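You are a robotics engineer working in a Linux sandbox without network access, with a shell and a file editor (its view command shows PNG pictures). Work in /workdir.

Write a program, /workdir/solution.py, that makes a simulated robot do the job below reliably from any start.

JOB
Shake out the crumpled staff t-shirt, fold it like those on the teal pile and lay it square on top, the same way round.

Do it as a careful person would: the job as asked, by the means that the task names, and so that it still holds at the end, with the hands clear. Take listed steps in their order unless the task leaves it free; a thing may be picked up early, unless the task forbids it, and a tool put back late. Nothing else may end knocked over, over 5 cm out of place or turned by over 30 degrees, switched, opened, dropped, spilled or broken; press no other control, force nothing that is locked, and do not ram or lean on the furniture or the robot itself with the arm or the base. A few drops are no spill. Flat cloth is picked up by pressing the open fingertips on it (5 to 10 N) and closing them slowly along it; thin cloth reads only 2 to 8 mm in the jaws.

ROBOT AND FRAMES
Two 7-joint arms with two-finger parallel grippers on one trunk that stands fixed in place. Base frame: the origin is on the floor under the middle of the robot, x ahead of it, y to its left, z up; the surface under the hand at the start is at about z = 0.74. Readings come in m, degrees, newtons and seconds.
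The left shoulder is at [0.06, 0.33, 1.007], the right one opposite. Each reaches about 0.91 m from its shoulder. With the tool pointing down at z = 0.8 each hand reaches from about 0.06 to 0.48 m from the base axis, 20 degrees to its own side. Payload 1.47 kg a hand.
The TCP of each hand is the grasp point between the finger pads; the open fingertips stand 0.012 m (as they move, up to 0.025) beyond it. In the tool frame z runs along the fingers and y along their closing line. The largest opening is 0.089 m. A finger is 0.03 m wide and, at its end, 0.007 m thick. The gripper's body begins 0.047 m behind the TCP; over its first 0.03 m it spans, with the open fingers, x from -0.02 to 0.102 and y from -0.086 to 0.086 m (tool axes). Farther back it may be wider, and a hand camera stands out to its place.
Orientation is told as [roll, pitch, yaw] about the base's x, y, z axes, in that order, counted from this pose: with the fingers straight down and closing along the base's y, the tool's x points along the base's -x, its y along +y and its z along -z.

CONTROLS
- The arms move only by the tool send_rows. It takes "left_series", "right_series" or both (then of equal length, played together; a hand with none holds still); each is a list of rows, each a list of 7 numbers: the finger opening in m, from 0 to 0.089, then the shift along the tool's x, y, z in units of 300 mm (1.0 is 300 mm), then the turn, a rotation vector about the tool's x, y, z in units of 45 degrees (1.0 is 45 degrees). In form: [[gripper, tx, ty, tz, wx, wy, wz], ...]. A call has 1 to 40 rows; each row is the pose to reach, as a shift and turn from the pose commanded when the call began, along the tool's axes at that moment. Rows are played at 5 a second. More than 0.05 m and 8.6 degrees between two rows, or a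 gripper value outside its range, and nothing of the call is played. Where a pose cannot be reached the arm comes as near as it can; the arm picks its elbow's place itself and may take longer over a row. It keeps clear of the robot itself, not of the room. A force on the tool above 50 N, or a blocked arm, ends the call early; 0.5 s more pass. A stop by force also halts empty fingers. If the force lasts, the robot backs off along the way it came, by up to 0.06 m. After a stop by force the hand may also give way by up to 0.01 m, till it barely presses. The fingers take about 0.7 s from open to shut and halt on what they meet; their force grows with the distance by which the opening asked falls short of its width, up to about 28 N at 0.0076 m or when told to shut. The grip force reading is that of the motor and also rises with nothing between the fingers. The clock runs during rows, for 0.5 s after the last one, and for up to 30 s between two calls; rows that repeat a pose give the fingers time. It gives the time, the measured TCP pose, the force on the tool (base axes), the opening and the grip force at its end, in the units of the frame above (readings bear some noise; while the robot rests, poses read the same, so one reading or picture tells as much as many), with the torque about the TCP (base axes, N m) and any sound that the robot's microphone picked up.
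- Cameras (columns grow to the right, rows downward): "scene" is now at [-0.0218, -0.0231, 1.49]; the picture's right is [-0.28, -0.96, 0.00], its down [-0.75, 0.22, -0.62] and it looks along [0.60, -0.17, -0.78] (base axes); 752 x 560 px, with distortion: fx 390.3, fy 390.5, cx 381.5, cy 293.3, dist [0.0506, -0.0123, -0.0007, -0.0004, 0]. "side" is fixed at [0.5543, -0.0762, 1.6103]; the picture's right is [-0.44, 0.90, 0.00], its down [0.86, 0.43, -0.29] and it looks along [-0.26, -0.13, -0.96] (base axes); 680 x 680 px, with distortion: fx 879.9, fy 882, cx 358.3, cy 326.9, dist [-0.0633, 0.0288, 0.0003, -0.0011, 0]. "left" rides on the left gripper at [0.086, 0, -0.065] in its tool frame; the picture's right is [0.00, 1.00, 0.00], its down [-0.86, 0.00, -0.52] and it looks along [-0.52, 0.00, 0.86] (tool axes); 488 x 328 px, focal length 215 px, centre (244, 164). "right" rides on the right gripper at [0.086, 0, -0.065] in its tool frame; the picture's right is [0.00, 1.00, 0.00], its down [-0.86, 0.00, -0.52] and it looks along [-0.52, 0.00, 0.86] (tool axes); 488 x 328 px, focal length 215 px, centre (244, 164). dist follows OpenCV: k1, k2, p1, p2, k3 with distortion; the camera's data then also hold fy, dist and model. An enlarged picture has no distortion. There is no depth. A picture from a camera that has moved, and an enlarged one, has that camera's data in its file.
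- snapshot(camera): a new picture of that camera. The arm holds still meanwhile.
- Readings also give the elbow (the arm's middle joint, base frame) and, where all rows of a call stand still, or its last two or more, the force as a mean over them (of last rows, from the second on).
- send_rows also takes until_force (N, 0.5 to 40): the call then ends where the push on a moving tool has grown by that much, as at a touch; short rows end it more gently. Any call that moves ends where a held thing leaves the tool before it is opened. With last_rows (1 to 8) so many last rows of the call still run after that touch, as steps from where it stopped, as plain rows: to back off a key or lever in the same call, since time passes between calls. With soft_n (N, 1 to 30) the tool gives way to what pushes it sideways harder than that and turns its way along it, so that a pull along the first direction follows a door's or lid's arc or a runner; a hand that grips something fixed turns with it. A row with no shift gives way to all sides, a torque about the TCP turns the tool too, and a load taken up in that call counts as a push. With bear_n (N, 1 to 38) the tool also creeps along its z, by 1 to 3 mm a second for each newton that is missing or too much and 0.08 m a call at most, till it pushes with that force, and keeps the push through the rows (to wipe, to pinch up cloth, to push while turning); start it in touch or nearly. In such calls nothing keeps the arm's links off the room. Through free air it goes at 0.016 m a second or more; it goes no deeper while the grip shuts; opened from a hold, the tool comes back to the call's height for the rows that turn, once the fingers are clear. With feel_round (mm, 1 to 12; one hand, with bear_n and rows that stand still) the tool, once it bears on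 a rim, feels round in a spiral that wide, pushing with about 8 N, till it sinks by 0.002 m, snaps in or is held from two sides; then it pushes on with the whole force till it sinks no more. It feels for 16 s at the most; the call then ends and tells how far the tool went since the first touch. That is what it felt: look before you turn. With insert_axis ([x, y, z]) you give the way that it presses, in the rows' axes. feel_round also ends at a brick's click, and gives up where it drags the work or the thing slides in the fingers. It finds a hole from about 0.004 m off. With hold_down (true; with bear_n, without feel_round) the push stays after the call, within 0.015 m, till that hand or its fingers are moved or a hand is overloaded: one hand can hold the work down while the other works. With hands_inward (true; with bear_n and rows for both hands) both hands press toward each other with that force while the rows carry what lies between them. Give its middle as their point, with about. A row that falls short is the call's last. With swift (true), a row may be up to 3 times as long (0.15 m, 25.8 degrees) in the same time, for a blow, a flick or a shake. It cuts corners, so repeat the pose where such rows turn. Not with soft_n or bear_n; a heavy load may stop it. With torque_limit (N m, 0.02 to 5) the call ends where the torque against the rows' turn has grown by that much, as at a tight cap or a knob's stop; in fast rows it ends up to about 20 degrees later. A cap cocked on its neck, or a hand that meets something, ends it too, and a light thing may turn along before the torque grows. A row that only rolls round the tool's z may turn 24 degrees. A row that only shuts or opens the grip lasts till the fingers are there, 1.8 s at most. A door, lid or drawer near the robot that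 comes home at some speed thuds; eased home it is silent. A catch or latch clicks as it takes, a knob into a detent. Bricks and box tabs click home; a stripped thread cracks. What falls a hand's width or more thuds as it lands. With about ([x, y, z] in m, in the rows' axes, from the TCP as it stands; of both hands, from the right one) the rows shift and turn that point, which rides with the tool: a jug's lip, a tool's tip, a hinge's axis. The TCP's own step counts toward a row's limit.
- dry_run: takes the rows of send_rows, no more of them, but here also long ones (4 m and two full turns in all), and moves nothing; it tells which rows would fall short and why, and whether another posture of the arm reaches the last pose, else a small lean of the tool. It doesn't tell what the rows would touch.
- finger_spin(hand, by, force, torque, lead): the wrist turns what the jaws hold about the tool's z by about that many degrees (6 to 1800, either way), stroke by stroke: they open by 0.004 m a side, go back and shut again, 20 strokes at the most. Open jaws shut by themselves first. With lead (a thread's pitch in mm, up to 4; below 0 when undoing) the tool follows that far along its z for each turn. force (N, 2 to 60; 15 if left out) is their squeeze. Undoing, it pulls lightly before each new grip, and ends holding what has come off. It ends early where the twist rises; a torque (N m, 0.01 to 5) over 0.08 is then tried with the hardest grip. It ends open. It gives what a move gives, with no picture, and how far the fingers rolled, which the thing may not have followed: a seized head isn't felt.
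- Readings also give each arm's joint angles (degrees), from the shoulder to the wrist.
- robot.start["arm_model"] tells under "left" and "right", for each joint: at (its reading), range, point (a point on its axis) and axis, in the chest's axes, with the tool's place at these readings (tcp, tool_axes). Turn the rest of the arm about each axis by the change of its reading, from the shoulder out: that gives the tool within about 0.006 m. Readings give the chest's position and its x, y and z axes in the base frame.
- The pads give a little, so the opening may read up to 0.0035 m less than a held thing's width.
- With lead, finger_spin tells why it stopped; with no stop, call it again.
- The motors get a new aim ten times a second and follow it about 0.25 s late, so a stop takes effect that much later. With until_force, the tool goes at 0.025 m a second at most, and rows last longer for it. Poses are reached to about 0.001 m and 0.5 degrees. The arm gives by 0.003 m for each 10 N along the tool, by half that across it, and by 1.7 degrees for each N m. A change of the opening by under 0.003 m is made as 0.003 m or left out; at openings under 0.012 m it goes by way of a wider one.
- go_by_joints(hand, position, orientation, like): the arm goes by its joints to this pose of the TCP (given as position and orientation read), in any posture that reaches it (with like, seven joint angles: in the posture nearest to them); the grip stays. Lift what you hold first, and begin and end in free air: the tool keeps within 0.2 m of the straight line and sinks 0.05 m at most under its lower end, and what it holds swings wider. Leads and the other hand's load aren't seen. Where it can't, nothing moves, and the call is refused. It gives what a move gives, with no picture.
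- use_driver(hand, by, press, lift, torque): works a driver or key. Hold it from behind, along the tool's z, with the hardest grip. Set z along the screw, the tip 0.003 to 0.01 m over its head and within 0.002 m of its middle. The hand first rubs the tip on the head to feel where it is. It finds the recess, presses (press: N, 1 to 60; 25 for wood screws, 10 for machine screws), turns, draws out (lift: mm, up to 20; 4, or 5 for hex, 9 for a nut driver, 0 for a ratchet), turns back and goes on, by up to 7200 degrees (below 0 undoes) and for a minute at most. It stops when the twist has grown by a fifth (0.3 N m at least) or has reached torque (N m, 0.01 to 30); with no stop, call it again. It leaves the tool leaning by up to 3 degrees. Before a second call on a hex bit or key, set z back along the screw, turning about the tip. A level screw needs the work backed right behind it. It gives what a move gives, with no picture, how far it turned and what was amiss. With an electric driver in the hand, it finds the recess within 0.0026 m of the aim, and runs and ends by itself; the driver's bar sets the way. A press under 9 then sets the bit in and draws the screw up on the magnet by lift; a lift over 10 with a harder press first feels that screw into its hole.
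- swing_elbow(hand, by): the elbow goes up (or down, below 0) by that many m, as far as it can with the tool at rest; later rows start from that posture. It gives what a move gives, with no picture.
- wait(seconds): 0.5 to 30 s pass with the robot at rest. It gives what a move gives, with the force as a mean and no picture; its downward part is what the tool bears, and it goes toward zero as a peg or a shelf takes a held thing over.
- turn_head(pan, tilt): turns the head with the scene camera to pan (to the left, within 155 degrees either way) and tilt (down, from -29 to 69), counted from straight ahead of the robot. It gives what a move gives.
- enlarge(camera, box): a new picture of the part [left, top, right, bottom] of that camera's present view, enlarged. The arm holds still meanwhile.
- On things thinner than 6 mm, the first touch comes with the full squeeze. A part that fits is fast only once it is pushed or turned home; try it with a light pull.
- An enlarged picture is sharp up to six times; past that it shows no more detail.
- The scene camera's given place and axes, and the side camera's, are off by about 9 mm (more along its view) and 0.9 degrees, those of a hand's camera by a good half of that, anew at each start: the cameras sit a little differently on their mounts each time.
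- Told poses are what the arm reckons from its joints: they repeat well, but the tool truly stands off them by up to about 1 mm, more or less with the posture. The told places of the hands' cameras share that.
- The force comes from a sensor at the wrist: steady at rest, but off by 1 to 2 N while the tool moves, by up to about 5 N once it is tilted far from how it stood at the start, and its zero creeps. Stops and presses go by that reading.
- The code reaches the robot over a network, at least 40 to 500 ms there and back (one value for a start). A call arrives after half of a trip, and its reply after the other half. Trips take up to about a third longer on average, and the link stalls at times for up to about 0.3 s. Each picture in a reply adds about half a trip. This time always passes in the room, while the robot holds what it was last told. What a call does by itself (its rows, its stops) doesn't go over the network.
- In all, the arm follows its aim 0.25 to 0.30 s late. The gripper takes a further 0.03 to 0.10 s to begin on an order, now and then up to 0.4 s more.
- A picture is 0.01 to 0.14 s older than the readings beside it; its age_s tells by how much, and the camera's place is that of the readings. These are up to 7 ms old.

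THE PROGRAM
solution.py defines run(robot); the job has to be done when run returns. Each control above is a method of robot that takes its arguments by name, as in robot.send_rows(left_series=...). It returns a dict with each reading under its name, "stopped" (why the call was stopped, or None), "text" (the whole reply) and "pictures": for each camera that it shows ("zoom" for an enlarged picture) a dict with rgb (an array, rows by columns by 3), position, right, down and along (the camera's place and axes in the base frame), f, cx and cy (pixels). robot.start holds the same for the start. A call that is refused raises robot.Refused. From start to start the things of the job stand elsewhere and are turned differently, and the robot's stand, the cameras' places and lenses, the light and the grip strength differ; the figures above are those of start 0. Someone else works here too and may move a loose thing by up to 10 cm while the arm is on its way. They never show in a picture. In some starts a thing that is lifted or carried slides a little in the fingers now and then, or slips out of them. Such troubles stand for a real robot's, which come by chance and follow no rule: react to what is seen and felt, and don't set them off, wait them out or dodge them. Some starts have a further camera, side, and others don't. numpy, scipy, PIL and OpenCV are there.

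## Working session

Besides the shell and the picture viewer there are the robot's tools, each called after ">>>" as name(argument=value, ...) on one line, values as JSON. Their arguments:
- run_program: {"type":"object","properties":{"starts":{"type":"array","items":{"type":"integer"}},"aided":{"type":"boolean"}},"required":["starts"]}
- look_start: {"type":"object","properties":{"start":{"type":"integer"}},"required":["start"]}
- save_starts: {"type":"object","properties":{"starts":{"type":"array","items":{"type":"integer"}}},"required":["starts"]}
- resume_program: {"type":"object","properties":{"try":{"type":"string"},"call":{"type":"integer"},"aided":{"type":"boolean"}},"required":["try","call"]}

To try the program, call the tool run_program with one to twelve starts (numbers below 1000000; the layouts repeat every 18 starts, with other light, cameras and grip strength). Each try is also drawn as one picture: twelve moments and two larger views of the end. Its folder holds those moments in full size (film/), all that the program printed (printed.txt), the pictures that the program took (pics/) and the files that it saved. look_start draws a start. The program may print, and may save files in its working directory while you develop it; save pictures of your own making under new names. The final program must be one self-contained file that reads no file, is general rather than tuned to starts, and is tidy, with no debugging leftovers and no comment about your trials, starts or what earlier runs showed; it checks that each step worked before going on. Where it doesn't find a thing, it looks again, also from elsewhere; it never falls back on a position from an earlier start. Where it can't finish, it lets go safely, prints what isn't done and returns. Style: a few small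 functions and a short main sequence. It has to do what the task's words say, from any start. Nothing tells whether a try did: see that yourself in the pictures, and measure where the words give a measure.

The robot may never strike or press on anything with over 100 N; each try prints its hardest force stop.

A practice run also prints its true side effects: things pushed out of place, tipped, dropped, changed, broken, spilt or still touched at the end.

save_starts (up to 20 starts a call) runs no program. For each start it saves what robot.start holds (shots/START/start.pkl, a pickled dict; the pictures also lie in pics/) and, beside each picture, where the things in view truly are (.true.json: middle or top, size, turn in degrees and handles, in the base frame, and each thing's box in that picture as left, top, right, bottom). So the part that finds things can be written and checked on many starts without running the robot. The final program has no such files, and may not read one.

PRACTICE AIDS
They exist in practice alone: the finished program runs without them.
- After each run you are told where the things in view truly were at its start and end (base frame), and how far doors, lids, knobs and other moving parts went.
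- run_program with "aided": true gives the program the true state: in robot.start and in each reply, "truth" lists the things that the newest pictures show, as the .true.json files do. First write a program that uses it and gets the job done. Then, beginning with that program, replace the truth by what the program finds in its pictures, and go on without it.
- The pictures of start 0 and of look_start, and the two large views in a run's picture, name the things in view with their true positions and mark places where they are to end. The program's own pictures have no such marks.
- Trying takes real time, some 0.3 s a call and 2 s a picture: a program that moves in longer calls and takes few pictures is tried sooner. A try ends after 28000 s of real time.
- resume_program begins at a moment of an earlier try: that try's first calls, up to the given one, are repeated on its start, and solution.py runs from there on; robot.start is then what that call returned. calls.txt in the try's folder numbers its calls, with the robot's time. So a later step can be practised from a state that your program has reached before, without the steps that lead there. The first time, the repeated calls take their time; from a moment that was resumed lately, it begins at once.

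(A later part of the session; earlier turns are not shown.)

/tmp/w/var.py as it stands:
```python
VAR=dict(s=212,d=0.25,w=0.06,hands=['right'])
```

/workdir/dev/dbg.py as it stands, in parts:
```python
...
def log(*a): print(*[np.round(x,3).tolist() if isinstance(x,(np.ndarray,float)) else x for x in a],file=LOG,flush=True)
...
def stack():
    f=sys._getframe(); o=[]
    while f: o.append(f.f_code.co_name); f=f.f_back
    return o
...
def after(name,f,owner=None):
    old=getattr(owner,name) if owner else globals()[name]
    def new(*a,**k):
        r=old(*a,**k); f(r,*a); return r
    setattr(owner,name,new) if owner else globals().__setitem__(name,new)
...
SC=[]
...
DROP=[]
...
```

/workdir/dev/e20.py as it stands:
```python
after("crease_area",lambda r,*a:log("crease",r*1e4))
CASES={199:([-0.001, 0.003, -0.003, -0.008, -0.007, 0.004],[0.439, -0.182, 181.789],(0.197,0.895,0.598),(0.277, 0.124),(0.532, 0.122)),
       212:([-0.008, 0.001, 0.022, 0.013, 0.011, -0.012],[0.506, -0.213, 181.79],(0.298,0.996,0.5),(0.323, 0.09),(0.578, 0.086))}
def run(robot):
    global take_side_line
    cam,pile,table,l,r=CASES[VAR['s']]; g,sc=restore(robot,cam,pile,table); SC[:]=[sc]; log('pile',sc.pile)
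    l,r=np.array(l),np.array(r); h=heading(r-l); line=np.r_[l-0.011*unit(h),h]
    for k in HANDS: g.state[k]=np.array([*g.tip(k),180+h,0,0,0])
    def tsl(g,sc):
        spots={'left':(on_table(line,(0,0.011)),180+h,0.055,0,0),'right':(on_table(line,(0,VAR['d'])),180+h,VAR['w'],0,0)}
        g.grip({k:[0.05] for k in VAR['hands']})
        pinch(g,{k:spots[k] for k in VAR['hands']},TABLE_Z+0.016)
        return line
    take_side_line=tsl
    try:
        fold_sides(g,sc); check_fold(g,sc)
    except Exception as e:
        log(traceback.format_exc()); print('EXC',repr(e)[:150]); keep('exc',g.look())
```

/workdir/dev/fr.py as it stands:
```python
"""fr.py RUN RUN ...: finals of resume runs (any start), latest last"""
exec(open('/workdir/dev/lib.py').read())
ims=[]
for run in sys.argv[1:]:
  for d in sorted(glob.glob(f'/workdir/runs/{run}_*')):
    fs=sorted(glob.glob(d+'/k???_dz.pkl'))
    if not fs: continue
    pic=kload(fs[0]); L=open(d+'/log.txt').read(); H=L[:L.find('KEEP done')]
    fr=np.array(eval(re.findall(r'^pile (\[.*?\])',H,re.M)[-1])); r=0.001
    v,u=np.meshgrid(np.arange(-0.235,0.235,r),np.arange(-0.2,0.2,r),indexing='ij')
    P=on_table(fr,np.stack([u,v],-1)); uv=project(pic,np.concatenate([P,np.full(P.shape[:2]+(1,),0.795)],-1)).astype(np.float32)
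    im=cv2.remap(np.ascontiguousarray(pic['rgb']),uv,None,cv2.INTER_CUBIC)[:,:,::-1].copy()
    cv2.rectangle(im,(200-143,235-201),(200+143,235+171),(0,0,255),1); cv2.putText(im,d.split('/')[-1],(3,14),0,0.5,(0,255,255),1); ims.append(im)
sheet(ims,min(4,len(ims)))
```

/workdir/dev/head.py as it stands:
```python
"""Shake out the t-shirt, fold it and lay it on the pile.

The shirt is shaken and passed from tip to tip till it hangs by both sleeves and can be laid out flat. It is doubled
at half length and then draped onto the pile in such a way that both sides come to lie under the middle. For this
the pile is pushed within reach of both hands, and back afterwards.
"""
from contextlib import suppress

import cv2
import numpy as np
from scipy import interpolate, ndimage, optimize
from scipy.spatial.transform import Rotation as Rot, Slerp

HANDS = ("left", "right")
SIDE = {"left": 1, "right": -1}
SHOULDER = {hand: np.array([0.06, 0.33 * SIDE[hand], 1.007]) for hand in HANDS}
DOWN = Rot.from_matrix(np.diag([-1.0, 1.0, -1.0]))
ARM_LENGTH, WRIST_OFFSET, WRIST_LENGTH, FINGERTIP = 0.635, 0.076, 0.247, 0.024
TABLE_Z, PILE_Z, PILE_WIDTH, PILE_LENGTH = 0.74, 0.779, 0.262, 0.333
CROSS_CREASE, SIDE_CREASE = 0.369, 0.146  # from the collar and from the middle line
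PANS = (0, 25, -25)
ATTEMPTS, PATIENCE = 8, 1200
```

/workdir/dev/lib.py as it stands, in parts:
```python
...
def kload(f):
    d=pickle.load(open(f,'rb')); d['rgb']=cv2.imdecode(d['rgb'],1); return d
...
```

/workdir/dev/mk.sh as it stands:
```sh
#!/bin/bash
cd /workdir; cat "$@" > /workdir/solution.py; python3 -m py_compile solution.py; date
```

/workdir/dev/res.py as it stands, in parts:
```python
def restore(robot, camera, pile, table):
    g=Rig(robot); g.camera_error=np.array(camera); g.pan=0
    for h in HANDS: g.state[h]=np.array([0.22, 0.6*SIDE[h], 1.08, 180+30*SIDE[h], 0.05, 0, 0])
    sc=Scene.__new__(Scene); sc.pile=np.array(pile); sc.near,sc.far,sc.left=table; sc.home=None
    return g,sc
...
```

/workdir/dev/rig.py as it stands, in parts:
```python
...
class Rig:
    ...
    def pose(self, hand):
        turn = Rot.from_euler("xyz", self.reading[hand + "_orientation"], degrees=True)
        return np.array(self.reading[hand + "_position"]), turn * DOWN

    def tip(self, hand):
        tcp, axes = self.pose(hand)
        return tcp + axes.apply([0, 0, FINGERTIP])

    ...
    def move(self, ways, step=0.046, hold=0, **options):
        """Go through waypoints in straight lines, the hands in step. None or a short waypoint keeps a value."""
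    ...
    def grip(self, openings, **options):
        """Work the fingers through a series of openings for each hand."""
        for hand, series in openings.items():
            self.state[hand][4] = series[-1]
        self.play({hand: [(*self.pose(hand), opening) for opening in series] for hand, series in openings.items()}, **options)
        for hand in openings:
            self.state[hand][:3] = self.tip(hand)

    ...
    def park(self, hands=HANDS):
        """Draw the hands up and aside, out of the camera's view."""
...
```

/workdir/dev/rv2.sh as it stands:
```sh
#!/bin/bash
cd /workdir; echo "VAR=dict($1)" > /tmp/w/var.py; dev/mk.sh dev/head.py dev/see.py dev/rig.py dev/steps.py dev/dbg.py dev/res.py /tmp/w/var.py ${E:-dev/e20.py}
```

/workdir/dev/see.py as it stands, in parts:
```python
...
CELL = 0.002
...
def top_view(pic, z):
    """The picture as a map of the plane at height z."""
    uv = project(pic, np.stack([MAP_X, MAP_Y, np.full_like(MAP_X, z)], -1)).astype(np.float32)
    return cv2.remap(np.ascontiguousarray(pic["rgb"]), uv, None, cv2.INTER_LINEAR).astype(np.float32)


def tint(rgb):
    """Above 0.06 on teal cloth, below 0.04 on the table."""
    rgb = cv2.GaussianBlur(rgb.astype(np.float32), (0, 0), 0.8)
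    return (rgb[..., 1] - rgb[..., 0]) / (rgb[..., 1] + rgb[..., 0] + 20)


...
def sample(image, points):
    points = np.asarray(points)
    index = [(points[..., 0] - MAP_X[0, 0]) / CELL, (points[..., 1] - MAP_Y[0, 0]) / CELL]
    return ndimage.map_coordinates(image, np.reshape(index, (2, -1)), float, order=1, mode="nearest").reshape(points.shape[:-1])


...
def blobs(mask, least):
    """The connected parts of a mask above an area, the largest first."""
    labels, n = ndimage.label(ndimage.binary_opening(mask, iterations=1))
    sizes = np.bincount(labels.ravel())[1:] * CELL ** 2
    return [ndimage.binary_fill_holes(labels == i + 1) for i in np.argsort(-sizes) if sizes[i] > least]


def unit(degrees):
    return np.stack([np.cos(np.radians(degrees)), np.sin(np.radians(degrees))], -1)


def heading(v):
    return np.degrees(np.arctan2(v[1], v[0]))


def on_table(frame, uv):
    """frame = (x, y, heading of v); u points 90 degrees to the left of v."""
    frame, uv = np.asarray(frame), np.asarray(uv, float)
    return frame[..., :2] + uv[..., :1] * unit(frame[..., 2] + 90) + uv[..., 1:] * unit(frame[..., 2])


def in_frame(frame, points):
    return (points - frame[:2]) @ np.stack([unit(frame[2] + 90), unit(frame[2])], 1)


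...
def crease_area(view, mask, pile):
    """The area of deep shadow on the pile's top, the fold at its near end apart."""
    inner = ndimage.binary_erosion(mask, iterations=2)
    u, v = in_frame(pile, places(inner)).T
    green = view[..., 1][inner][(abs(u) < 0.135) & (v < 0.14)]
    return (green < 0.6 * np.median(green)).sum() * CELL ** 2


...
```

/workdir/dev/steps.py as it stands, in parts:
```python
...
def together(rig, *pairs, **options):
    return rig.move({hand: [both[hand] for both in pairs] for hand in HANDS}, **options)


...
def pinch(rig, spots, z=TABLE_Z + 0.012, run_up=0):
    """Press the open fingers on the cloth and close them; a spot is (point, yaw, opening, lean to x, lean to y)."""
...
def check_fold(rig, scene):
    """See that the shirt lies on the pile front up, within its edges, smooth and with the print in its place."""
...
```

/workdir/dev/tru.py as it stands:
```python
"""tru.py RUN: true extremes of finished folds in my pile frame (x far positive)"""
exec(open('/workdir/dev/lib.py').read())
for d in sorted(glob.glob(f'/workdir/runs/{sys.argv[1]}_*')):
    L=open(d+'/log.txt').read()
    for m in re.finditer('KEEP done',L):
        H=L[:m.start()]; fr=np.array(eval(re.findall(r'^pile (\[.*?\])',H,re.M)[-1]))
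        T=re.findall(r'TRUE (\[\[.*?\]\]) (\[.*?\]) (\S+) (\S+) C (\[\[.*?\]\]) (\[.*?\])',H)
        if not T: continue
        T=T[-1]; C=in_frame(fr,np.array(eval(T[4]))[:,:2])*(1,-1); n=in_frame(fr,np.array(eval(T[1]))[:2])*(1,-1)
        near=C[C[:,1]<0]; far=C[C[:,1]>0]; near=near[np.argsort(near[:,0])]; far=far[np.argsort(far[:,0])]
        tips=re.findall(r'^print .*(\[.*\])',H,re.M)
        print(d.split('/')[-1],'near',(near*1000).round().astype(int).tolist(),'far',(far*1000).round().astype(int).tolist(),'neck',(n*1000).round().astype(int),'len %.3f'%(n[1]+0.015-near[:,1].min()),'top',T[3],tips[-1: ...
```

View /workdir/dev/m.png

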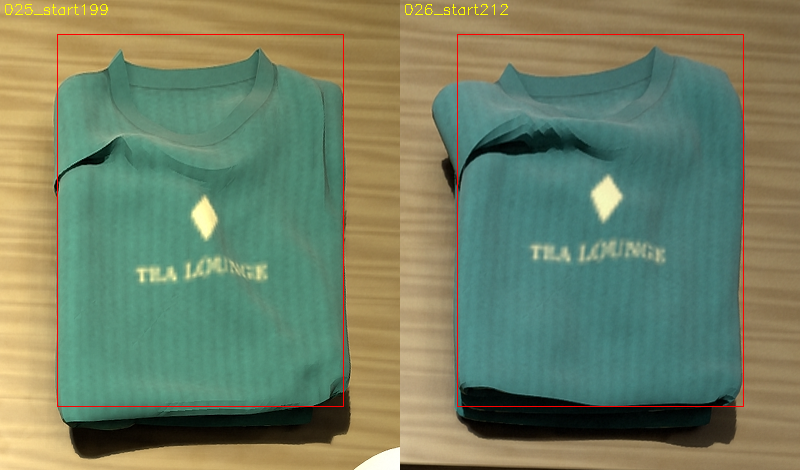

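```bash
cd /workdir; dev/mk.sh dev/head.py dev/see.py dev/rig.py dev/steps.py; cat dev/lib.py | head -30; cat > /tmp/w/over.py <<'E'
exec(open('/workdir/dev/lib.py').read())
exec(open('/workdir/dev/see.py').read())
rows=[]
for d in sorted(glob.glob('/workdir/runs/02[234]_*')):
    L=open(d+'/log.txt').read()
    for f,m in zip(sorted(glob.glob(d+'/k???_dz.pkl')),re.finditer('KEEP done',L)):
        H=L[:m.start()]; fr=np.array(eval(re.findall(r'^pile (\[.*?\])',H,re.M)[-1]))
        RX=r'TRUE (\[\[.*?\]\]) (\[.*?\]) (\S+) (\S+) C (\[\[.*?\]\]) (\[.*?\])'
        T=re.findall(RX,H)
        p=H.rfind('KEEP pushed'); T0=re.findall(RX,H[:p])[-1]; neck=np.array(eval(T0[1])); own=np.array(eval(T0[0]))
        S=H[p:]; pin=[l for l in S.split('\n') if 'send_rows' in l and re.search(r'o0\.00\d+ \| r .* o0\.00',l)]
        mm=re.findall(r'\| ([lr]) (\[.*?\]) F(\[.*?\]) o([\d.]+)',pin[0]); l,r=[np.array(eval(x[1])) for x in mm]
        hang=[np.array(eval(x[1])) for x in re.findall(r'\| ([lr]) (\[.*?\]) F(\[.*?\]) o([\d.]+)',pin[-3])]
        e=(r-l)[:2]/np.linalg.norm((r-l)[:2]); n=np.array([-e[1],e[0]])
        v=top_view(kload(f),0.795); mask=blobs(tint(v)>0.06,0.01)[0]
        C=in_frame(fr,np.array(eval(T[-1][4]))[:,:2])*(1,-1); far=C[C[:,1]>0]; far=far[np.argsort(far[:,0])]
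        ops=[float(x[3])*1000 for x in mm]
        rows.append(((neck[:2]-r[:2])@e,f"{d[-12:]} neck-beyond {(neck[:2]-r[:2])@e:.3f} neck-side {(neck[:2]-r[:2])@n:.3f} span {np.linalg.norm(r-l):.3f} cuffL {(own[np.argmax(own[2:,1])+2,:2]-r[:2])@e:.3f} grips {np.round(ops,1)} crease {crease_area(v,mask,fr)*1e4:.1f} top {T[-1][3]} farL {(far[0]*1000).round()} px {fr[0]:.2f}"))
for _,r in sorted(rows): print(r)
E
python3 /tmp/w/over.py
```

```text
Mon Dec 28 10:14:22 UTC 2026
import pickle,glob,re,time,json,sys
exec(open('/workdir/dev/head.py').read()+open('/workdir/dev/see.py').read())
def kload(f):
    d=pickle.load(open(f,'rb')); d['rgb']=cv2.imdecode(d['rgb'],1); return d
def kf(run,s,tag,i=-1): return kload(sorted(glob.glob(f'/workdir/runs/{run}_start{s}/k???_{tag}.pkl'))[i])
PILE={0:(.475,-.574),1:(.425,-.424),2:(.475,-.524),3:(.475,-.474),4:(.425,-.424),5:(.425,-.424),6:(.425,-.224),7:(.475,-.574),8:(.575,-.574),9:(.525,-.524),10:(.425,-.324),11:(.425,-.524),12:(.625,-.624),13:(.525,-.474),16:(.425,-.324),17:(.575,-.574)}
def px(p): p=np.asarray(p); return np.stack([(p[...,1]-MAP_Y[0,0])/CELL,(p[...,0]-MAP_X[0,0])/CELL],-1)
def dots(im,P,c,r=1):
    for q in px(P).reshape(-1,2): cv2.circle(im,(int(round(q[0])),int(round(q[1]))),r,c,-1)
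def crop(im,c,w=0.9,h=0.8,t='',k=1.0):
    q=px(c); W,H=int(w/CELL),int(h/CELL); o=cv2.getRectSubPix(im,(W,H),(float(q[0]),float(q[1])))[::-1,::-1,::-1].copy()
    if k!=1: o=cv2.resize(o,None,fx=k,fy=k,interpolation=cv2.INTER_AREA if k<1 else cv2.INTER_CUBIC)
    cv2.putText(o,t,(3,14),0,0.45,(0,255,255),1); return o
def sheet(ims,cols,out='/workdir/dev/m.png'):
    while len(ims)%cols: ims=ims+[np.zeros_like(ims[0])]
    cv2.imwrite(out,np.vstack([np.hstack(ims[i:i+cols]) for i in range(0,len(ims),cols)]))
022_start162 neck-beyond 0.077 neck-side 0.141 span 0.254 cuffL -0.067 grips [7.3 8. ] crease 0.0 top 0.814 farL [-147.  144.] px 0.46
024_start213 neck-beyond 0.078 neck-side 0.141 span 0.254 cuffL -0.077 grips [6.5 7.6] crease 0.0 top 0.812 farL [-152.  157.] px 0.56
024_start214 neck-beyond 0.084 neck-side 0.144 span 0.255 cuffL -0.131 grips [6.7 6.7] crease 0.0 top 0.815 farL [-145.  164.] px 0.42
023_start183 neck-beyond 0.084 neck-side 0.142 span 0.254 cuffL -0.049 grips [7.7 6.4] crease 0.0 top 0.816 farL [-131.  161.] px 0.46
023_start188 neck-beyond 0.086 neck-side 0.137 span 0.254 cuffL -0.017 grips [6.8 7.3] crease 0.0 top 0.815 farL [-139.  169.] px 0.56
024_start209 neck-beyond 0.086 neck-side 0.137 span 0.255 cuffL -0.053 grips [7.7 5.3] crease 0.0 top 0.814 farL [-147.  169.] px 0.44
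023_start180 neck-beyond 0.086 neck-side 0.132 span 0.256 cuffL -0.034 grips [2.4 6.3] crease 0.0 top 0.814 farL [-146.  162.] px 0.46
022_start172 neck-beyond 0.087 neck-side 0.143 span 0.254 cuffL -0.026 grips [7.6 7.2] crease 0.0 top 0.817 farL [-134.  158.] px 0.43
023_start184 neck-beyond 0.088 neck-side 0.126 span 0.255 cuffL -0.010 grips [4.7 7.3] crease 27.1 top 0.83 farL [-126.  138.] px 0.44
022_start175 neck-beyond 0.088 neck-side 0.135 span 0.255 cuffL -0.043 grips [6.4 5.2] crease 0.0 top 0.828 farL [-145.  158.] px 0.50
022_start170 neck-beyond 0.089 neck-side 0.133 span 0.254 cuffL -0.021 grips [3.8 7. ] crease 0.0 top 0.816 farL [-134.  163.] px 0.56
022_start166 neck-beyond 0.089 neck-side 0.142 span 0.254 cuffL -0.094 grips [8. 8.] crease 0.0 top 0.816 farL [-145.  155.] px 0.44
024_start198 neck-beyond 0.089 neck-side 0.140 span 0.254 cuffL -0.032 grips [7.6 7.6] crease 0.0 top 0.817 farL [-148.  165.] px 0.46
024_start205 neck-beyond 0.090 neck-side 0.145 span 0.256 cuffL -0.066 grips [5.6 7.6] crease 0.0 top 0.813 farL [-145.  171.] px 0.45
023_start190 neck-beyond 0.090 neck-side 0.135 span 0.254 cuffL -0.034 grips [7.2 7.2] crease 0.0 top 0.815 farL [-131.  178.] px 0.43
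024_start202 neck-beyond 0.090 neck-side 0.142 span 0.255 cuffL -0.090 grips [6.8 6.8] crease 0.0 top 0.813 farL [-148.  168.] px 0.43
024_start207 neck-beyond 0.091 neck-side 0.143 span 0.254 cuffL -0.042 grips [5.4 7.1] crease 0.0 top 0.812 farL [-148.  169.] px 0.51
024_start204 neck-beyond 0.091 neck-side 0.142 span 0.254 cuffL -0.018 grips [6.8 7.2] crease 0.0 top 0.814 farL [-146.  167.] px 0.41
022_start168 neck-beyond 0.092 neck-side 0.138 span 0.255 cuffL -0.019 grips [6.1 7.2] crease 0.3 top 0.82 farL [-140.  164.] px 0.41
023_start181 neck-beyond 0.092 neck-side 0.144 span 0.254 cuffL -0.029 grips [8.1 7.2] crease 0.0 top 0.816 farL [-134.  173.] px 0.44
024_start199 neck-beyond 0.093 neck-side 0.144 span 0.255 cuffL -0.095 grips [3.1 4.3] crease 0.0 top 0.819 farL [-141.  168.] px 0.44
022_start165 neck-beyond 0.093 neck-side 0.129 span 0.254 cuffL -0.102 grips [6.  7.7] crease 9.7 top 0.831 farL [-145.  128.] px 0.46
022_start170 neck-beyond 0.093 neck-side 0.138 span 0.254 cuffL -0.024 grips [7.  7.7] crease 0.0 top 0.817 farL [-143.  165.] px 0.56
024_start206 neck-beyond 0.093 neck-side 0.140 span 0.255 cuffL -0.080 grips [7.2 7.2] crease 0.0 top 0.815 farL [-144.  176.] px 0.55
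022_start165 neck-beyond 0.094 neck-side 0.139 span 0.256 cuffL -0.075 grips [4.3 7.2] crease 0.0 top 0.813 farL [-145.  164.] px 0.46
022_start163 neck-beyond 0.094 neck-side 0.136 span 0.254 cuffL -0.084 grips [6.8 6.8] crease 5.0 top 0.823 farL [-126.  149.] px 0.44
023_start197 neck-beyond 0.095 neck-side 0.129 span 0.254 cuffL -0.044 grips [6.7 6.7] crease 0.0 top 0.821 farL [-148.  165.] px 0.56
022_start164 neck-beyond 0.095 neck-side 0.137 span 0.255 cuffL -0.087 grips [6.1 5.2] crease 0.0 top 0.818 farL [-148.  166.] px 0.46
022_start174 neck-beyond 0.096 neck-side 0.139 span 0.255 cuffL -0.030 grips [6.4 6.7] crease 0.0 top 0.82 farL [-140.  172.] px 0.57
023_start185 neck-beyond 0.096 neck-side 0.143 span 0.254 cuffL -0.021 grips [6.1 6.7] crease 0.0 top 0.818 farL [-135.  179.] px 0.43
023_start186 neck-beyond 0.096 neck-side 0.138 span 0.255 cuffL -0.023 grips [3.2 6.8] crease 0.0 top 0.817 farL [-145.  175.] px 0.41
024_start210 neck-beyond 0.096 neck-side 0.145 span 0.253 cuffL -0.029 grips [7.1 7.1] crease 0.0 top 0.812 farL [-148.  175.] px 0.57
024_start212 neck-beyond 0.097 neck-side 0.135 span 0.255 cuffL -0.036 grips [6.9 5. ] crease 0.0 top 0.822 farL [-138.  178.] px 0.51
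022_start179 neck-beyond 0.098 neck-side 0.143 span 0.255 cuffL -0.052 grips [7.3 7.3] crease 0.2 top 0.816 farL [-141.  164.] px 0.55
022_start167 neck-beyond 0.099 neck-side 0.150 span 0.254 cuffL -0.092 grips [5.6 7.7] crease 0.0 top 0.812 farL [-141.  163.] px 0.43
```

```bash
cd /workdir; dev/rv2.sh "s=212,d=0.268,w=0.05,hands=['right']"
```

```text
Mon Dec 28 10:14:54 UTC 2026
```

>>> resume_program(try="024_start212", call=79, aided=true)

```text
start 212: the program ran to its end; ended at 279 s after 16 calls; force stops 0; side effects: shirt pile was pushed out of place; picture: runs/027_start212/film.png
truly, at the start (base frame, m): teal staff t-shirt middle [0.562, -0.162, 0.782], its own corners (two of the hem, then the upper outer ends) [[0.549, -0.1, 0.742], [0.475, -0.137, 0.741], [0.583, -0.231, 0.741], [0.493, -0.025, 0.741]], the middle of its top edge [0.59, -0.165, 0.747], 13% lying open
truly, at the end (base frame, m): teal staff t-shirt middle [0.507, -0.21, 0.792], its own corners (two of the hem, then the upper outer ends) [[0.632, -0.167, 0.781], [0.621, -0.244, 0.792], [0.557, -0.191, 0.802], [0.594, -0.255, 0.78]], the middle of its top edge [0.68, -0.195, 0.781], 29% lying open
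EXC Setback('the shirt lies bunched on the pile')
```

```bash
cd /workdir; dev/rv2.sh "s=199,d=0.265,w=0.06,hands=['left','right']"
```

```text
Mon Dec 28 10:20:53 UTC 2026
```

>>> resume_program(try="024_start199", call=80, aided=true)

```text
start 199: the program ran to its end; ended at 269 s after 17 calls; force stops 0; side effects: shirt pile was pushed out of place; picture: runs/028_start199/film.png
truly, at the start (base frame, m): teal staff t-shirt middle [0.449, 0.064, 0.782], its own corners (two of the hem, then the upper outer ends) [[0.41, 0.113, 0.742], [0.36, 0.048, 0.741], [0.498, 0.011, 0.741], [0.326, 0.156, 0.741]], the middle of its top edge [0.475, 0.074, 0.748], 13% lying open; folded teal t-shirt middle [0.425, -0.424, 0.769], turned -89.0 degrees; folded teal t-shirt middle [0.431, -0.432, 0.749], turned -91.0 degrees
truly, at the end (base frame, m): teal staff t-shirt middle [0.43, -0.181, 0.792], its own corners (two of the hem, then the upper outer ends) [[0.548, -0.164, 0.781], [0.555, -0.224, 0.788], [0.493, -0.155, 0.797], [0.486, -0.209, 0.78]], the middle of its top edge [0.606, -0.157, 0.781], 30% lying open
EXC Setback('the shirt lies bunched on the pile')
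```

```bash
cd /workdir; for r in 027 028; do grep "^grips\|^flaw\|^crease" runs/${r}_*/log.txt; python3 dev/tru.py $r; done; python3 dev/fr.py 025 026 027 028
```

```text
grips 7.9
flaw [-0.002, -0.034] 0.71 [-0.157, 0.141, -0.195, 0.189]
crease 16.56
027_start212 near [[-139, -161], [129, -168]] far [[-153, 155], [124, 176]] neck [-13 174] len 0.358 top 0.832 []
grips 6.8 6.8
flaw [0.005, -0.017] -1.789 [-0.15, 0.148, -0.192, 0.176]
crease 9.8
028_start199 near [[-124, -182], [127, -172]] far [[-148, 139], [145, 155]] neck [-20 168] len 0.365 top 0.824 []
```

View /workdir/dev/m.png

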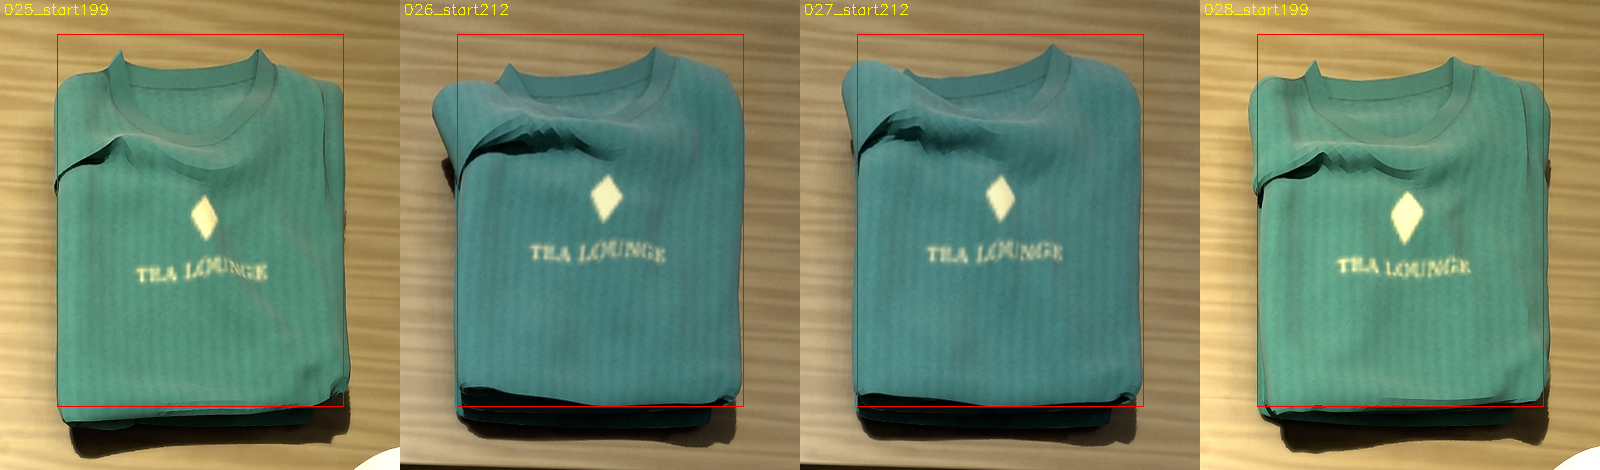

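```bash
cd /workdir; ls runs/027_start212/film; cat runs/027_start212/calls.txt | tail -18; cat runs/027_start212/log.txt | grep -v "TRUE\|OTHER" | cut -c1-200
```

```text
00_225s.png
01_238s.png
02_238s.png
03_252s.png
04_252s.png
05_267s.png
06_267s.png
07_278s.png
08_278s.png
09_279s.png
10_279s.png
11_279s.png
78 224.8 s send_rows
79 233.0 s send_rows
80 236.2 s send_rows
81 237.6 s send_rows
82 239.2 s send_rows
83 247.2 s send_rows
84 248.8 s send_rows
85 252.4 s send_rows
86 254.9 s send_rows
87 258.7 s send_rows
88 267.2 s send_rows
89 268.4 s send_rows
90 271.7 s send_rows
91 275.9 s send_rows
92 277.8 s go_by_joints
93 278.1 s snapshot
94 278.5 s enlarge
95 279.1 s snapshot
pile [0.506, -0.213, 181.79]
1 send_rows 236.2 r70 | l [0.325, 0.088, 0.745] F[0.7, 0.9, 5.3] o0.0069 | r [0.58, 0.086, 0.745] F[0.2, 0.6, 0.1] o0.0502  J [0, 4, 41, 38, 52, 0]
2 send_rows 237.6 r10 | l [0.325, 0.088, 0.745] F[0.8, 0.6, 5.7] o0.0069 | r [0.578, 0.084, 0.868] F[0.5, 0.0, -1.2] o0.0502  J [0, 4, 41, 38, 43, 1]
3 send_rows 239.2 r11 | l [0.325, 0.088, 0.745] F[0.9, 0.6, 5.2] o0.0069 | r [0.58, 0.086, 0.757] F[0.4, 0.0, -0.8] o0.0502  J [0, 4, 41, 37, 51, 1]
4 send_rows 247.2 r58 | l [0.325, 0.088, 0.745] F[1.0, 0.5, 5.1] o0.0069 | r [0.582, 0.088, 0.746] F[-0.1, 0.7, 7.0] o0.0079  J [0, 4, 41, 37, 52, 1]
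grips 7.9
5 send_rows 248.8 r9 | l [0.324, 0.09, 0.798] F[-0.3, 0.3, 0.2] o0.004 | r [0.581, 0.087, 0.795] F[0.5, 0.5, -0.4] o0.0076  J [1, -8, 42, 37, 48, 1]
6 send_rows 252.4 r22 | l [0.337, 0.089, 1.299] F[0.9, 0.0, -0.8] o0.004 | r [0.597, 0.099, 1.299] F[-0.7, -0.2, -1.0] o0.0076  J [7, -20, 7, 15, 13, 18]
7 send_rows 254.9 r20 | l [0.335, 0.091, 1.299] F[0.5, 0.7, -0.2] o0.004 | r [0.595, 0.099, 1.298] F[-0.4, -0.3, -1.4] o0.0073  J [7, -21, 6, 14, 11, 18]
8 send_rows 258.7 r24 | l [0.349, -0.303, 1.28] F[1.1, 0.5, 0.3] o0.0036 | r [0.608, -0.294, 1.279] F[-0.5, -0.2, -1.7] o0.0073  J [27, 14, 37, -25, 15, 1]
9 send_rows 267.2 r55 | l [0.351, -0.339, 0.799] F[0.0, 0.9, 1.1] o0.0036 | r [0.609, -0.323, 0.799] F[0.4, 0.2, -0.4] o0.0073  J [45, 50, 26, -13, 31, 1]
10 send_rows 268.4 r9 | l [0.35, -0.339, 0.799] F[-0.2, 0.4, 0.6] o0.0297 | r [0.608, -0.324, 0.799] F[0.5, -0.2, -0.8] o0.0304  J [45, 50, 26, -13, 31, 1]
11 send_rows 271.7 r12 | l [0.348, 0.067, 1.0] F[-0.1, 0.6, 0.4] o0.0297 | r [0.608, -0.333, 1.0] F[0.3, -0.2, -0.7] o0.0304  J [8, -29, 20, -15, 18, 0]
12 send_rows 275.9 r3 | l [0.22, 0.599, 1.081] F[-0.2, 0.4, 0.6] o0.0508 | r [0.22, -0.599, 1.08] F[0.4, 0.0, -0.6] o0.0485  J [-17, -37, -28, -34, -33, -17]
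13 go_by_joints 277.8 r1 | l [0.22, 0.6, 1.08] F[-0.2, 0.1, 0.6] o0.0508 | r [0.22, -0.599, 1.08] F[0.5, 0.1, -0.6] o0.0485  J [-59, -31, 0, -34, -33, -17]
14 snapshot 277.8 r1 | l [0.22, 0.6, 1.08] F[-0.2, 0.1, 0.6] o0.0508 | r [0.22, -0.599, 1.08] F[0.5, 0.1, -0.6] o0.0485  J [-59, -31, 0, -34, -33, -17]
KEEP done
15 enlarge 277.8 r1 | l [0.22, 0.6, 1.08] F[-0.2, 0.1, 0.6] o0.0508 | r [0.22, -0.599, 1.08] F[0.5, 0.1, -0.6] o0.0485  J [-59, -31, 0, -34, -33, -17]
KEEP dz
flaw [-0.002, -0.034] 0.71 [-0.157, 0.141, -0.195, 0.189]
crease 16.56
SETBACK the shirt lies bunched on the pile
Traceback (most recent call last):
  File "solution.py", line 1013, in run
    fold_sides(g,sc); check_fold(g,sc)
                      ~~~~~~~~~~^^^^^^
  File "solution.py", line 944, in new
    r=old(*a,**k); f(r,*a); return r
  File "solution.py", line 754, in check_fold
    raise Setback("the shirt lies bunched on the pile")
<run_path>.Setback: the shirt lies bunched on the pile

16 snapshot 277.8 r1 | l [0.22, 0.6, 1.08] F[-0.2, 0.1, 0.6] o0.0508 | r [0.22, -0.599, 1.08] F[0.5, 0.1, -0.6] o0.0485  J [-59, -31, 0, -34, -33, -17]
KEEP exc
```

View /workdir/runs/027_start212/film.png

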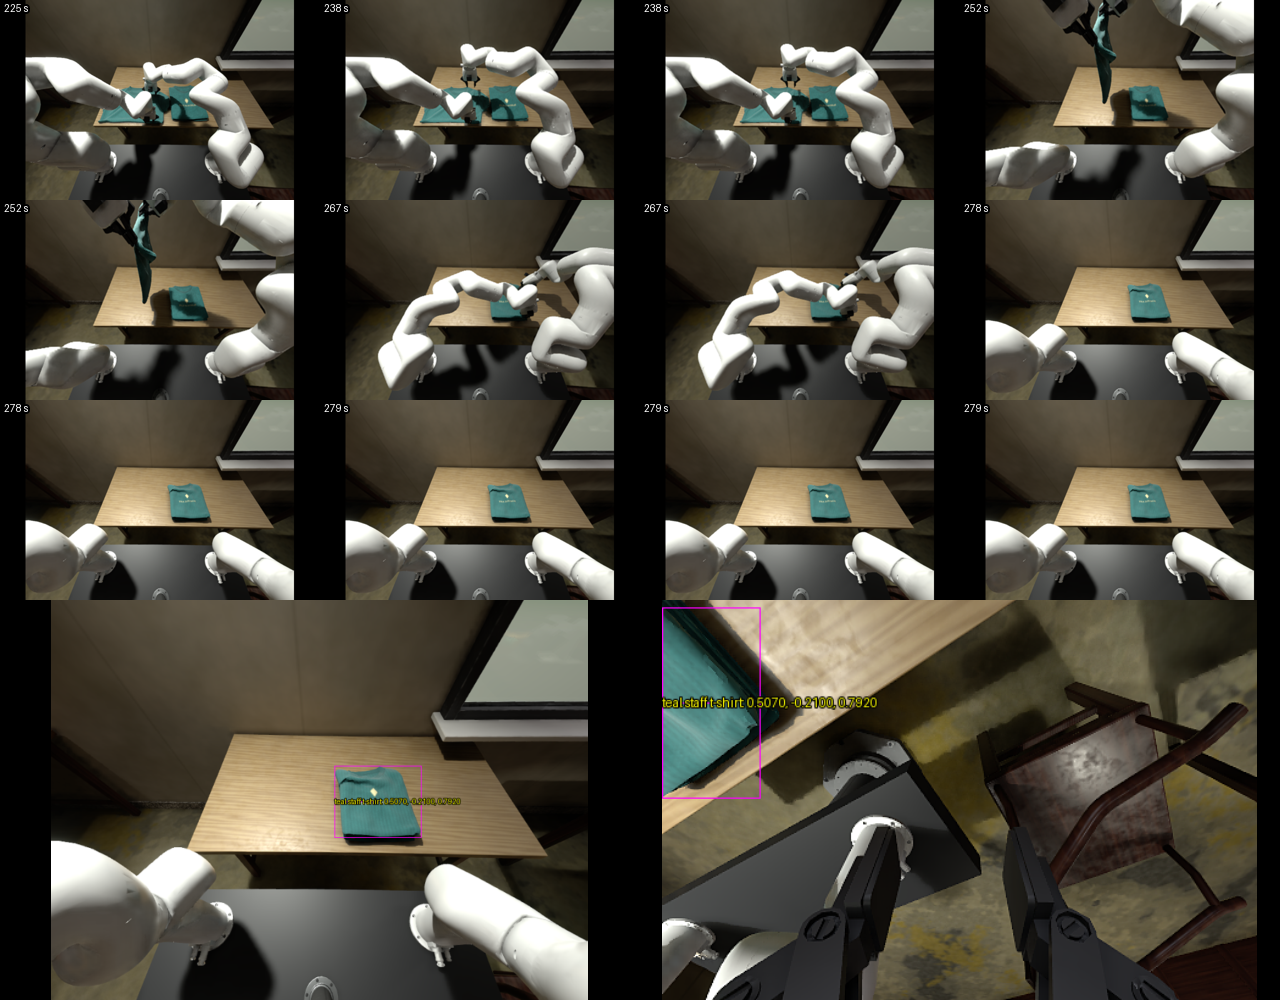

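```bash
cd /workdir; cat > dev/e21.py <<'E'
after("crease_area",lambda r,*a:log("crease",r*1e4))
CASES={199:([-0.001, 0.003, -0.003, -0.008, -0.007, 0.004],[0.439, -0.182, 181.789],(0.197,0.895,0.598),(0.277, 0.124),(0.532, 0.122)),
       212:([-0.008, 0.001, 0.022, 0.013, 0.011, -0.012],[0.506, -0.213, 181.79],(0.298,0.996,0.5),(0.323, 0.09),(0.578, 0.086))}
def drape(rig, scene, line, P):
    inset, reach = (in_frame(line, rig.tip(hand)[:2])[1] for hand in HANDS)
    v, span = PILE_LENGTH / 2 - inset + 0.007, reach - inset + 0.002
    log('pinchlean', rig.pose('right')[1].apply([0,0,1]), rig.pose('left')[1].apply([0,0,1]))
    def at(u, height, left_lean, right_lean, lag=0, slack=0, k=1):
        return {"left": (*on_table(scene.pile, (u, v)), PILE_Z + height, scene.pile[2], None, 0, -left_lean),
                "right": (*on_table(scene.pile, (u + lag, v - span + slack)), PILE_Z + height+k*P['rise'], scene.pile[2]+k*P['yaw'], None, k*P['pitch'], right_lean)}
    u = in_frame(scene.pile, line[:2])[0]
    rig.move({hand: [(None, None, TABLE_Z + 0.06)] for hand in HANDS}, step=0.025)
    together(rig, at(u - 0.08, 0.25, 15, 30), at(u, 0.52, 30, 30))
    together(rig, *[at(u + du, 0.52 - du / 2, 30, 30, slack=0.008) for du in (0.04, -0.04, 0.04, -0.04)], at(u, 0.52, 30, 30),
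             step=0.1, swift=True, hold=3)
    together(rig, at(0.085, 0.5, 55, 60), step=0.035, hold=3)
    together(rig, at(0.03, 0.395, 45, 48), at(-0.265, 0.26, 20, 30, lag=P['lag']), at(-0.1, 0.235, 22, 30, lag=(P['lag']-0.007)/2),
             at(0.072, 0.07, 22, 33, lag=-0.007,k=P['k']), at(0.122, 0.02, 20, 33, lag=-0.007,k=0), step=0.025)
    rig.grip({hand: [0.03] for hand in HANDS})
    rig.move({hand: [(None, None, PILE_Z + 0.1), (None, scene.pile[1] + 0.08 + 0.2 * SIDE[hand], 1.0)] for hand in HANDS})
    rig.park()
def run(robot):
    P=dict(lag=0.032,pitch=0,yaw=0,rise=0,k=0.5,d=0.268,w=0.05,hands=['right']); P.update(VAR); log(P)
    cam,pile,table,l,r=CASES[P['s']]; g,sc=restore(robot,cam,pile,table); SC[:]=[sc]; log('pile',sc.pile)
    l,r=np.array(l),np.array(r); h=heading(r-l); line=np.r_[l-0.011*unit(h),h]
    for k in HANDS: g.state[k]=np.array([*g.tip(k),180+h,0,0,0])
    try:
        if P['hands']:
            spots={'left':(on_table(line,(0,0.011)),180+h,0.055,0,0),'right':(on_table(line,(0,P['d'])),180+h,P['w'],0,0)}
            g.grip({k:[0.05] for k in P['hands']})
            pinch(g,{k:spots[k] for k in P['hands']},TABLE_Z+0.016)
        drape(g,sc,line,P); check_fold(g,sc)
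    except Exception as e:
        log(traceback.format_exc()); print('EXC',repr(e)[:150])
E
E=dev/e21.py dev/rv2.sh "s=212,pitch=15,hands=[]"
```

```text
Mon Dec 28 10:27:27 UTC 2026
```

>>> resume_program(try="027_start212", call=83, aided=true)

```text
start 212: the program ran to its end; ended at 279 s after 11 calls; force stops 0; side effects: shirt pile was pushed out of place; picture: runs/029_start212/film.png
truly, at the start (base frame, m): teal staff t-shirt middle [0.562, -0.162, 0.782], its own corners (two of the hem, then the upper outer ends) [[0.549, -0.1, 0.742], [0.475, -0.137, 0.741], [0.583, -0.231, 0.741], [0.493, -0.025, 0.741]], the middle of its top edge [0.59, -0.165, 0.747], 13% lying open
truly, at the end (base frame, m): teal staff t-shirt middle [0.508, -0.21, 0.791], its own corners (two of the hem, then the upper outer ends) [[0.638, -0.163, 0.783], [0.626, -0.25, 0.797], [0.562, -0.172, 0.795], [0.591, -0.26, 0.78]], the middle of its top edge [0.648, -0.2, 0.781], 28% lying open
```

```bash
cd /workdir; E=dev/e21.py dev/rv2.sh "s=212,lag=0.012,hands=[]"
```

```text
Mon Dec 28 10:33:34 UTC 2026
```

>>> resume_program(try="027_start212", call=83, aided=true)

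```text
start 212: the program ran to its end; ended at 278 s after 11 calls; force stops 0; side effects: shirt pile was pushed out of place; picture: runs/030_start212/film.png
truly, at the start (base frame, m): teal staff t-shirt middle [0.562, -0.162, 0.782], its own corners (two of the hem, then the upper outer ends) [[0.549, -0.1, 0.742], [0.475, -0.137, 0.741], [0.583, -0.231, 0.741], [0.493, -0.025, 0.741]], the middle of its top edge [0.59, -0.165, 0.747], 13% lying open
truly, at the end (base frame, m): teal staff t-shirt middle [0.51, -0.206, 0.791], its own corners (two of the hem, then the upper outer ends) [[0.641, -0.149, 0.781], [0.623, -0.242, 0.789], [0.565, -0.172, 0.792], [0.599, -0.245, 0.78]], the middle of its top edge [0.686, -0.196, 0.781], 29% lying open
EXC Setback('the shirt lies bunched on the pile')
```

```bash
cd /workdir; for r in 029 030; do grep "^grips\|^flaw\|^crease\|^pinchl" runs/${r}_*/log.txt; python3 dev/tru.py $r; done; python3 dev/fr.py 027 029 030
```

```text
pinchlean [0.007, 0.005, -1.0] [-0.0, -0.005, -1.0]
flaw [-0.003, -0.029] 3.71 [-0.148, 0.143, -0.194, 0.19]
crease 0.48
029_start212 near [[-136, -162], [131, -169]] far [[-143, 177], [129, 174]] neck [ -9 142] len 0.327 top 0.82 []
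pinchlean [0.007, 0.005, -1.0] [-0.0, -0.005, -1.0]
flaw [-0.003, -0.034] 0.71 [-0.157, 0.141, -0.194, 0.192]
crease 5.32
030_start212 near [[-140, -159], [137, -157]] far [[-157, 162], [124, 179]] neck [-11 180] len 0.354 top 0.828 []
```

View /workdir/dev/m.png

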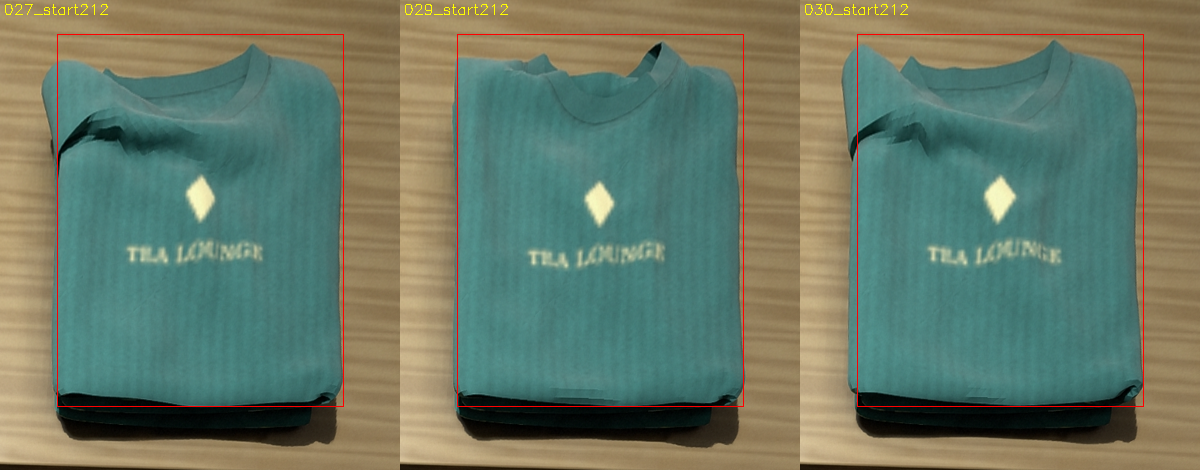

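```bash
cd /workdir; cat > /tmp/w/pl.py <<'E'
exec(open('/workdir/dev/lib.py').read())
rows=[]
for d in sorted(glob.glob('/workdir/runs/02[234]_*')+glob.glob('/workdir/runs/018_*')):
    L=open(d+'/log.txt').read()
    for f,m in zip(sorted(glob.glob(d+'/k???_flat.pkl')),re.finditer('KEEP flat',L)):
        S=L[m.start():]; h=re.findall(r'^hem (\[.*?\]) (\S+) (\S+)',S,re.M)
        if not h: continue
        fr=np.array(eval(h[0][0])); nx=re.findall(r'^(print .*|SETB.*|KEEP flat|DROP.*)',S[10:],re.M)
        view=top_view(kload(f),0.744)
        u,v=np.meshgrid(np.arange(-0.21,0.21,CELL),np.arange(0.42,0.67,CELL))
        P=on_table(fr,np.stack([u,v],-1)); g=sample(view[...,1],P); ok=sample(tint(view),P)>0.06
        r=g[ok]/np.median(g[ok]); a=[(r<t).sum()*CELL**2*1e4 for t in (0.6,0.7,0.8)]
        rows.append((a[1],f"{d[-12:]} {np.round(a,1)} seam {h[0][2]} -> {nx[0][:50] if nx else ''}"))
for _,r in sorted(rows): print(r)
E
python3 /tmp/w/pl.py
```

```text
018_start144 [0. 0. 0.] seam 0.4 -> print 0.182 [0.183, 0.19] 2.0
018_start148 [0. 0. 0.] seam 0.406 -> print 0.184 [0.186, 0.187] 0.164
018_start150 [0. 0. 0.] seam 0.404 -> print 0.183 [0.19, 0.189] 0.142
018_start152 [0. 0. 0.] seam 0.399 -> print 0.186 [0.18, 0.19] 0.873
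018_start153 [0. 0. 0.] seam 0.402 -> print 0.185 [0.176, 0.185] -0.216
018_start154 [0. 0. 0.] seam 0.394 -> print 0.186 [0.18, 0.178] 4.59
018_start155 [0. 0. 0.] seam 0.376 -> print 0.184 [0.18, 0.187] 0.284
018_start158 [0. 0. 0.] seam 0.4 -> print 0.183 [0.186, 0.187] 0.5
018_start159 [0. 0. 0.] seam 0.382 -> print 0.181 [0.183, 0.189] 0.784
018_start160 [0.  0.  1.4] seam 0.402 -> print 0.188 [0.193, 0.194] 2.358
022_start163 [0. 0. 0.] seam 0.406 -> print 0.184 [0.184, 0.19] 0.216
022_start164 [0. 0. 0.] seam 0.411 -> print 0.184 [0.182, 0.187] 0.836
022_start165 [0.  0.  0.8] seam 0.406 -> print 0.184 [0.194, 0.194] 0.932
022_start165 [0. 0. 0.] seam 0.407 -> print 0.182 [0.176, 0.18] 0.71
022_start166 [0. 0. 0.] seam 0.398 -> print 0.18 [0.19, 0.19] 3.216
022_start168 [0. 0. 0.] seam 0.414 -> print 0.181 [0.192, 0.19] 1.432
022_start170 [0. 0. 0.] seam 0.368 -> print 0.183 [0.192, 0.194] 1.216
022_start170 [0. 0. 0.] seam 0.386 -> print 0.174 [0.196, 0.188] 0.5
022_start175 [0.  0.  0.6] seam 0.404 -> SETBACK the doubled shirt does not show its front
022_start175 [0.  0.  1.3] seam 0.415 -> print 0.175 [0.184, 0.193] 0.216
022_start179 [0. 0. 0.] seam 0.402 -> print 0.191 [0.189, 0.184] 3.432
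023_start180 [0. 0. 0.] seam 0.414 -> print 0.179 [0.181, 0.18] 2.5
023_start181 [0.  0.  0.9] seam 0.406 -> print 0.182 [0.19, 0.19] 1.858
023_start182 [0. 0. 0.] seam 0.399 -> print none 0
023_start183 [0. 0. 0.] seam 0.413 -> print 0.175 [0.179, 0.19] 0.5
023_start184 [0. 0. 0.] seam 0.409 -> print 0.184 [0.192, 0.192] 1.5
023_start184 [0. 0. 0.] seam 0.41 -> print 0.176 [0.175, 0.185] -1.932
023_start185 [0.  0.  1.3] seam 0.403 -> DROP ['left']
023_start185 [0. 0. 0.] seam 0.416 -> print 0.186 [0.188, 0.188] 0.5
023_start186 [0.  0.  0.1] seam 0.382 -> print 0.183 [0.175, 0.186] -0.216
023_start192 [0.  0.  0.9] seam 0.421 -> print 0.182 [0.194, 0.195] 1.716
023_start193 [ 0.   0.  18.2] seam 0.404 -> print 0.184 [0.172, 0.184] -2.926
023_start193 [0. 0. 0.] seam 0.396 -> print 0.176 [0.182, 0.189] -2.216
023_start197 [0. 0. 0.] seam 0.41 -> print 0.184 [0.182, 0.176] -0.216
024_start198 [0. 0. 0.] seam 0.409 -> print 0.182 [0.185, 0.192] 1.716
024_start199 [0. 0. 0.] seam 0.386 -> print 0.18 [0.194, 0.187] 2.858
024_start202 [0. 0. 0.] seam 0.395 -> print 0.182 [0.186, 0.19] 1.5
024_start204 [0. 0. 0.] seam 0.41 -> print 0.178 [0.188, 0.186] -0.29
024_start205 [0. 0. 0.] seam 0.387 -> print 0.183 [0.184, 0.191] 1.216
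024_start206 [0. 0. 0.] seam 0.414 -> print 0.19 [0.184, 0.187] 0.448
024_start207 [0. 0. 0.] seam 0.368 -> print 0.182 [0.186, 0.184] 3.216
024_start209 [0. 0. 0.] seam 0.384 -> print 0.177 [0.181, 0.19] -0.5
024_start210 [0. 0. 0.] seam 0.421 -> print 0.188 [0.18, 0.198] -3.5
024_start212 [0. 0. 0.] seam 0.371 -> print 0.186 [0.189, 0.186] 2.074
024_start213 [0. 0. 0.] seam 0.382 -> print 0.174 [0.184, 0.188] 1.784
024_start213 [0. 0. 0.] seam 0.416 -> KEEP flat
024_start214 [0. 0. 0.] seam 0.405 -> print 0.181 [0.184, 0.182] 3.0
022_start167 [0.  0.  4.9] seam 0.398 -> print 0.186 [0.186, 0.184] 3.932
018_start161 [0.  0.1 3.2] seam 0.412 -> print 0.186 [0.172, 0.18] -3.932
018_start151 [0.  0.5 1.8] seam 0.402 -> print 0.181 [0.185, 0.186] 3.5
022_start172 [ 0.8  1.2 21. ] seam 0.394 -> print 0.176 [0.188, 0.184] -0.858
022_start179 [0.9 2.6 7.4] seam 0.402 -> print 0.184 [0.166, 0.174] -2.574
023_start188 [ 2.4  4.2 13.3] seam 0.406 -> print 0.181 [0.188, 0.188] -1.642
023_start190 [ 0.   4.3 13.8] seam 0.396 -> print 0.186 [0.189, 0.185] 0.0
022_start174 [ 2.   5.1 11.4] seam 0.418 -> print 0.186 [0.181, 0.186] 0.552
022_start162 [ 3.8 18.2 47.1] seam 0.386 -> print 0.17 [0.182, 0.189] 1.284
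023_start192 [12.4 24.  39.5] seam 0.39 -> print 0.16 [0.179, 0.18] 1.648
024_start207 [ 4.6 26.4 69.8] seam 0.38 -> print 0.155 [0.196, 0.192] 2.284
```

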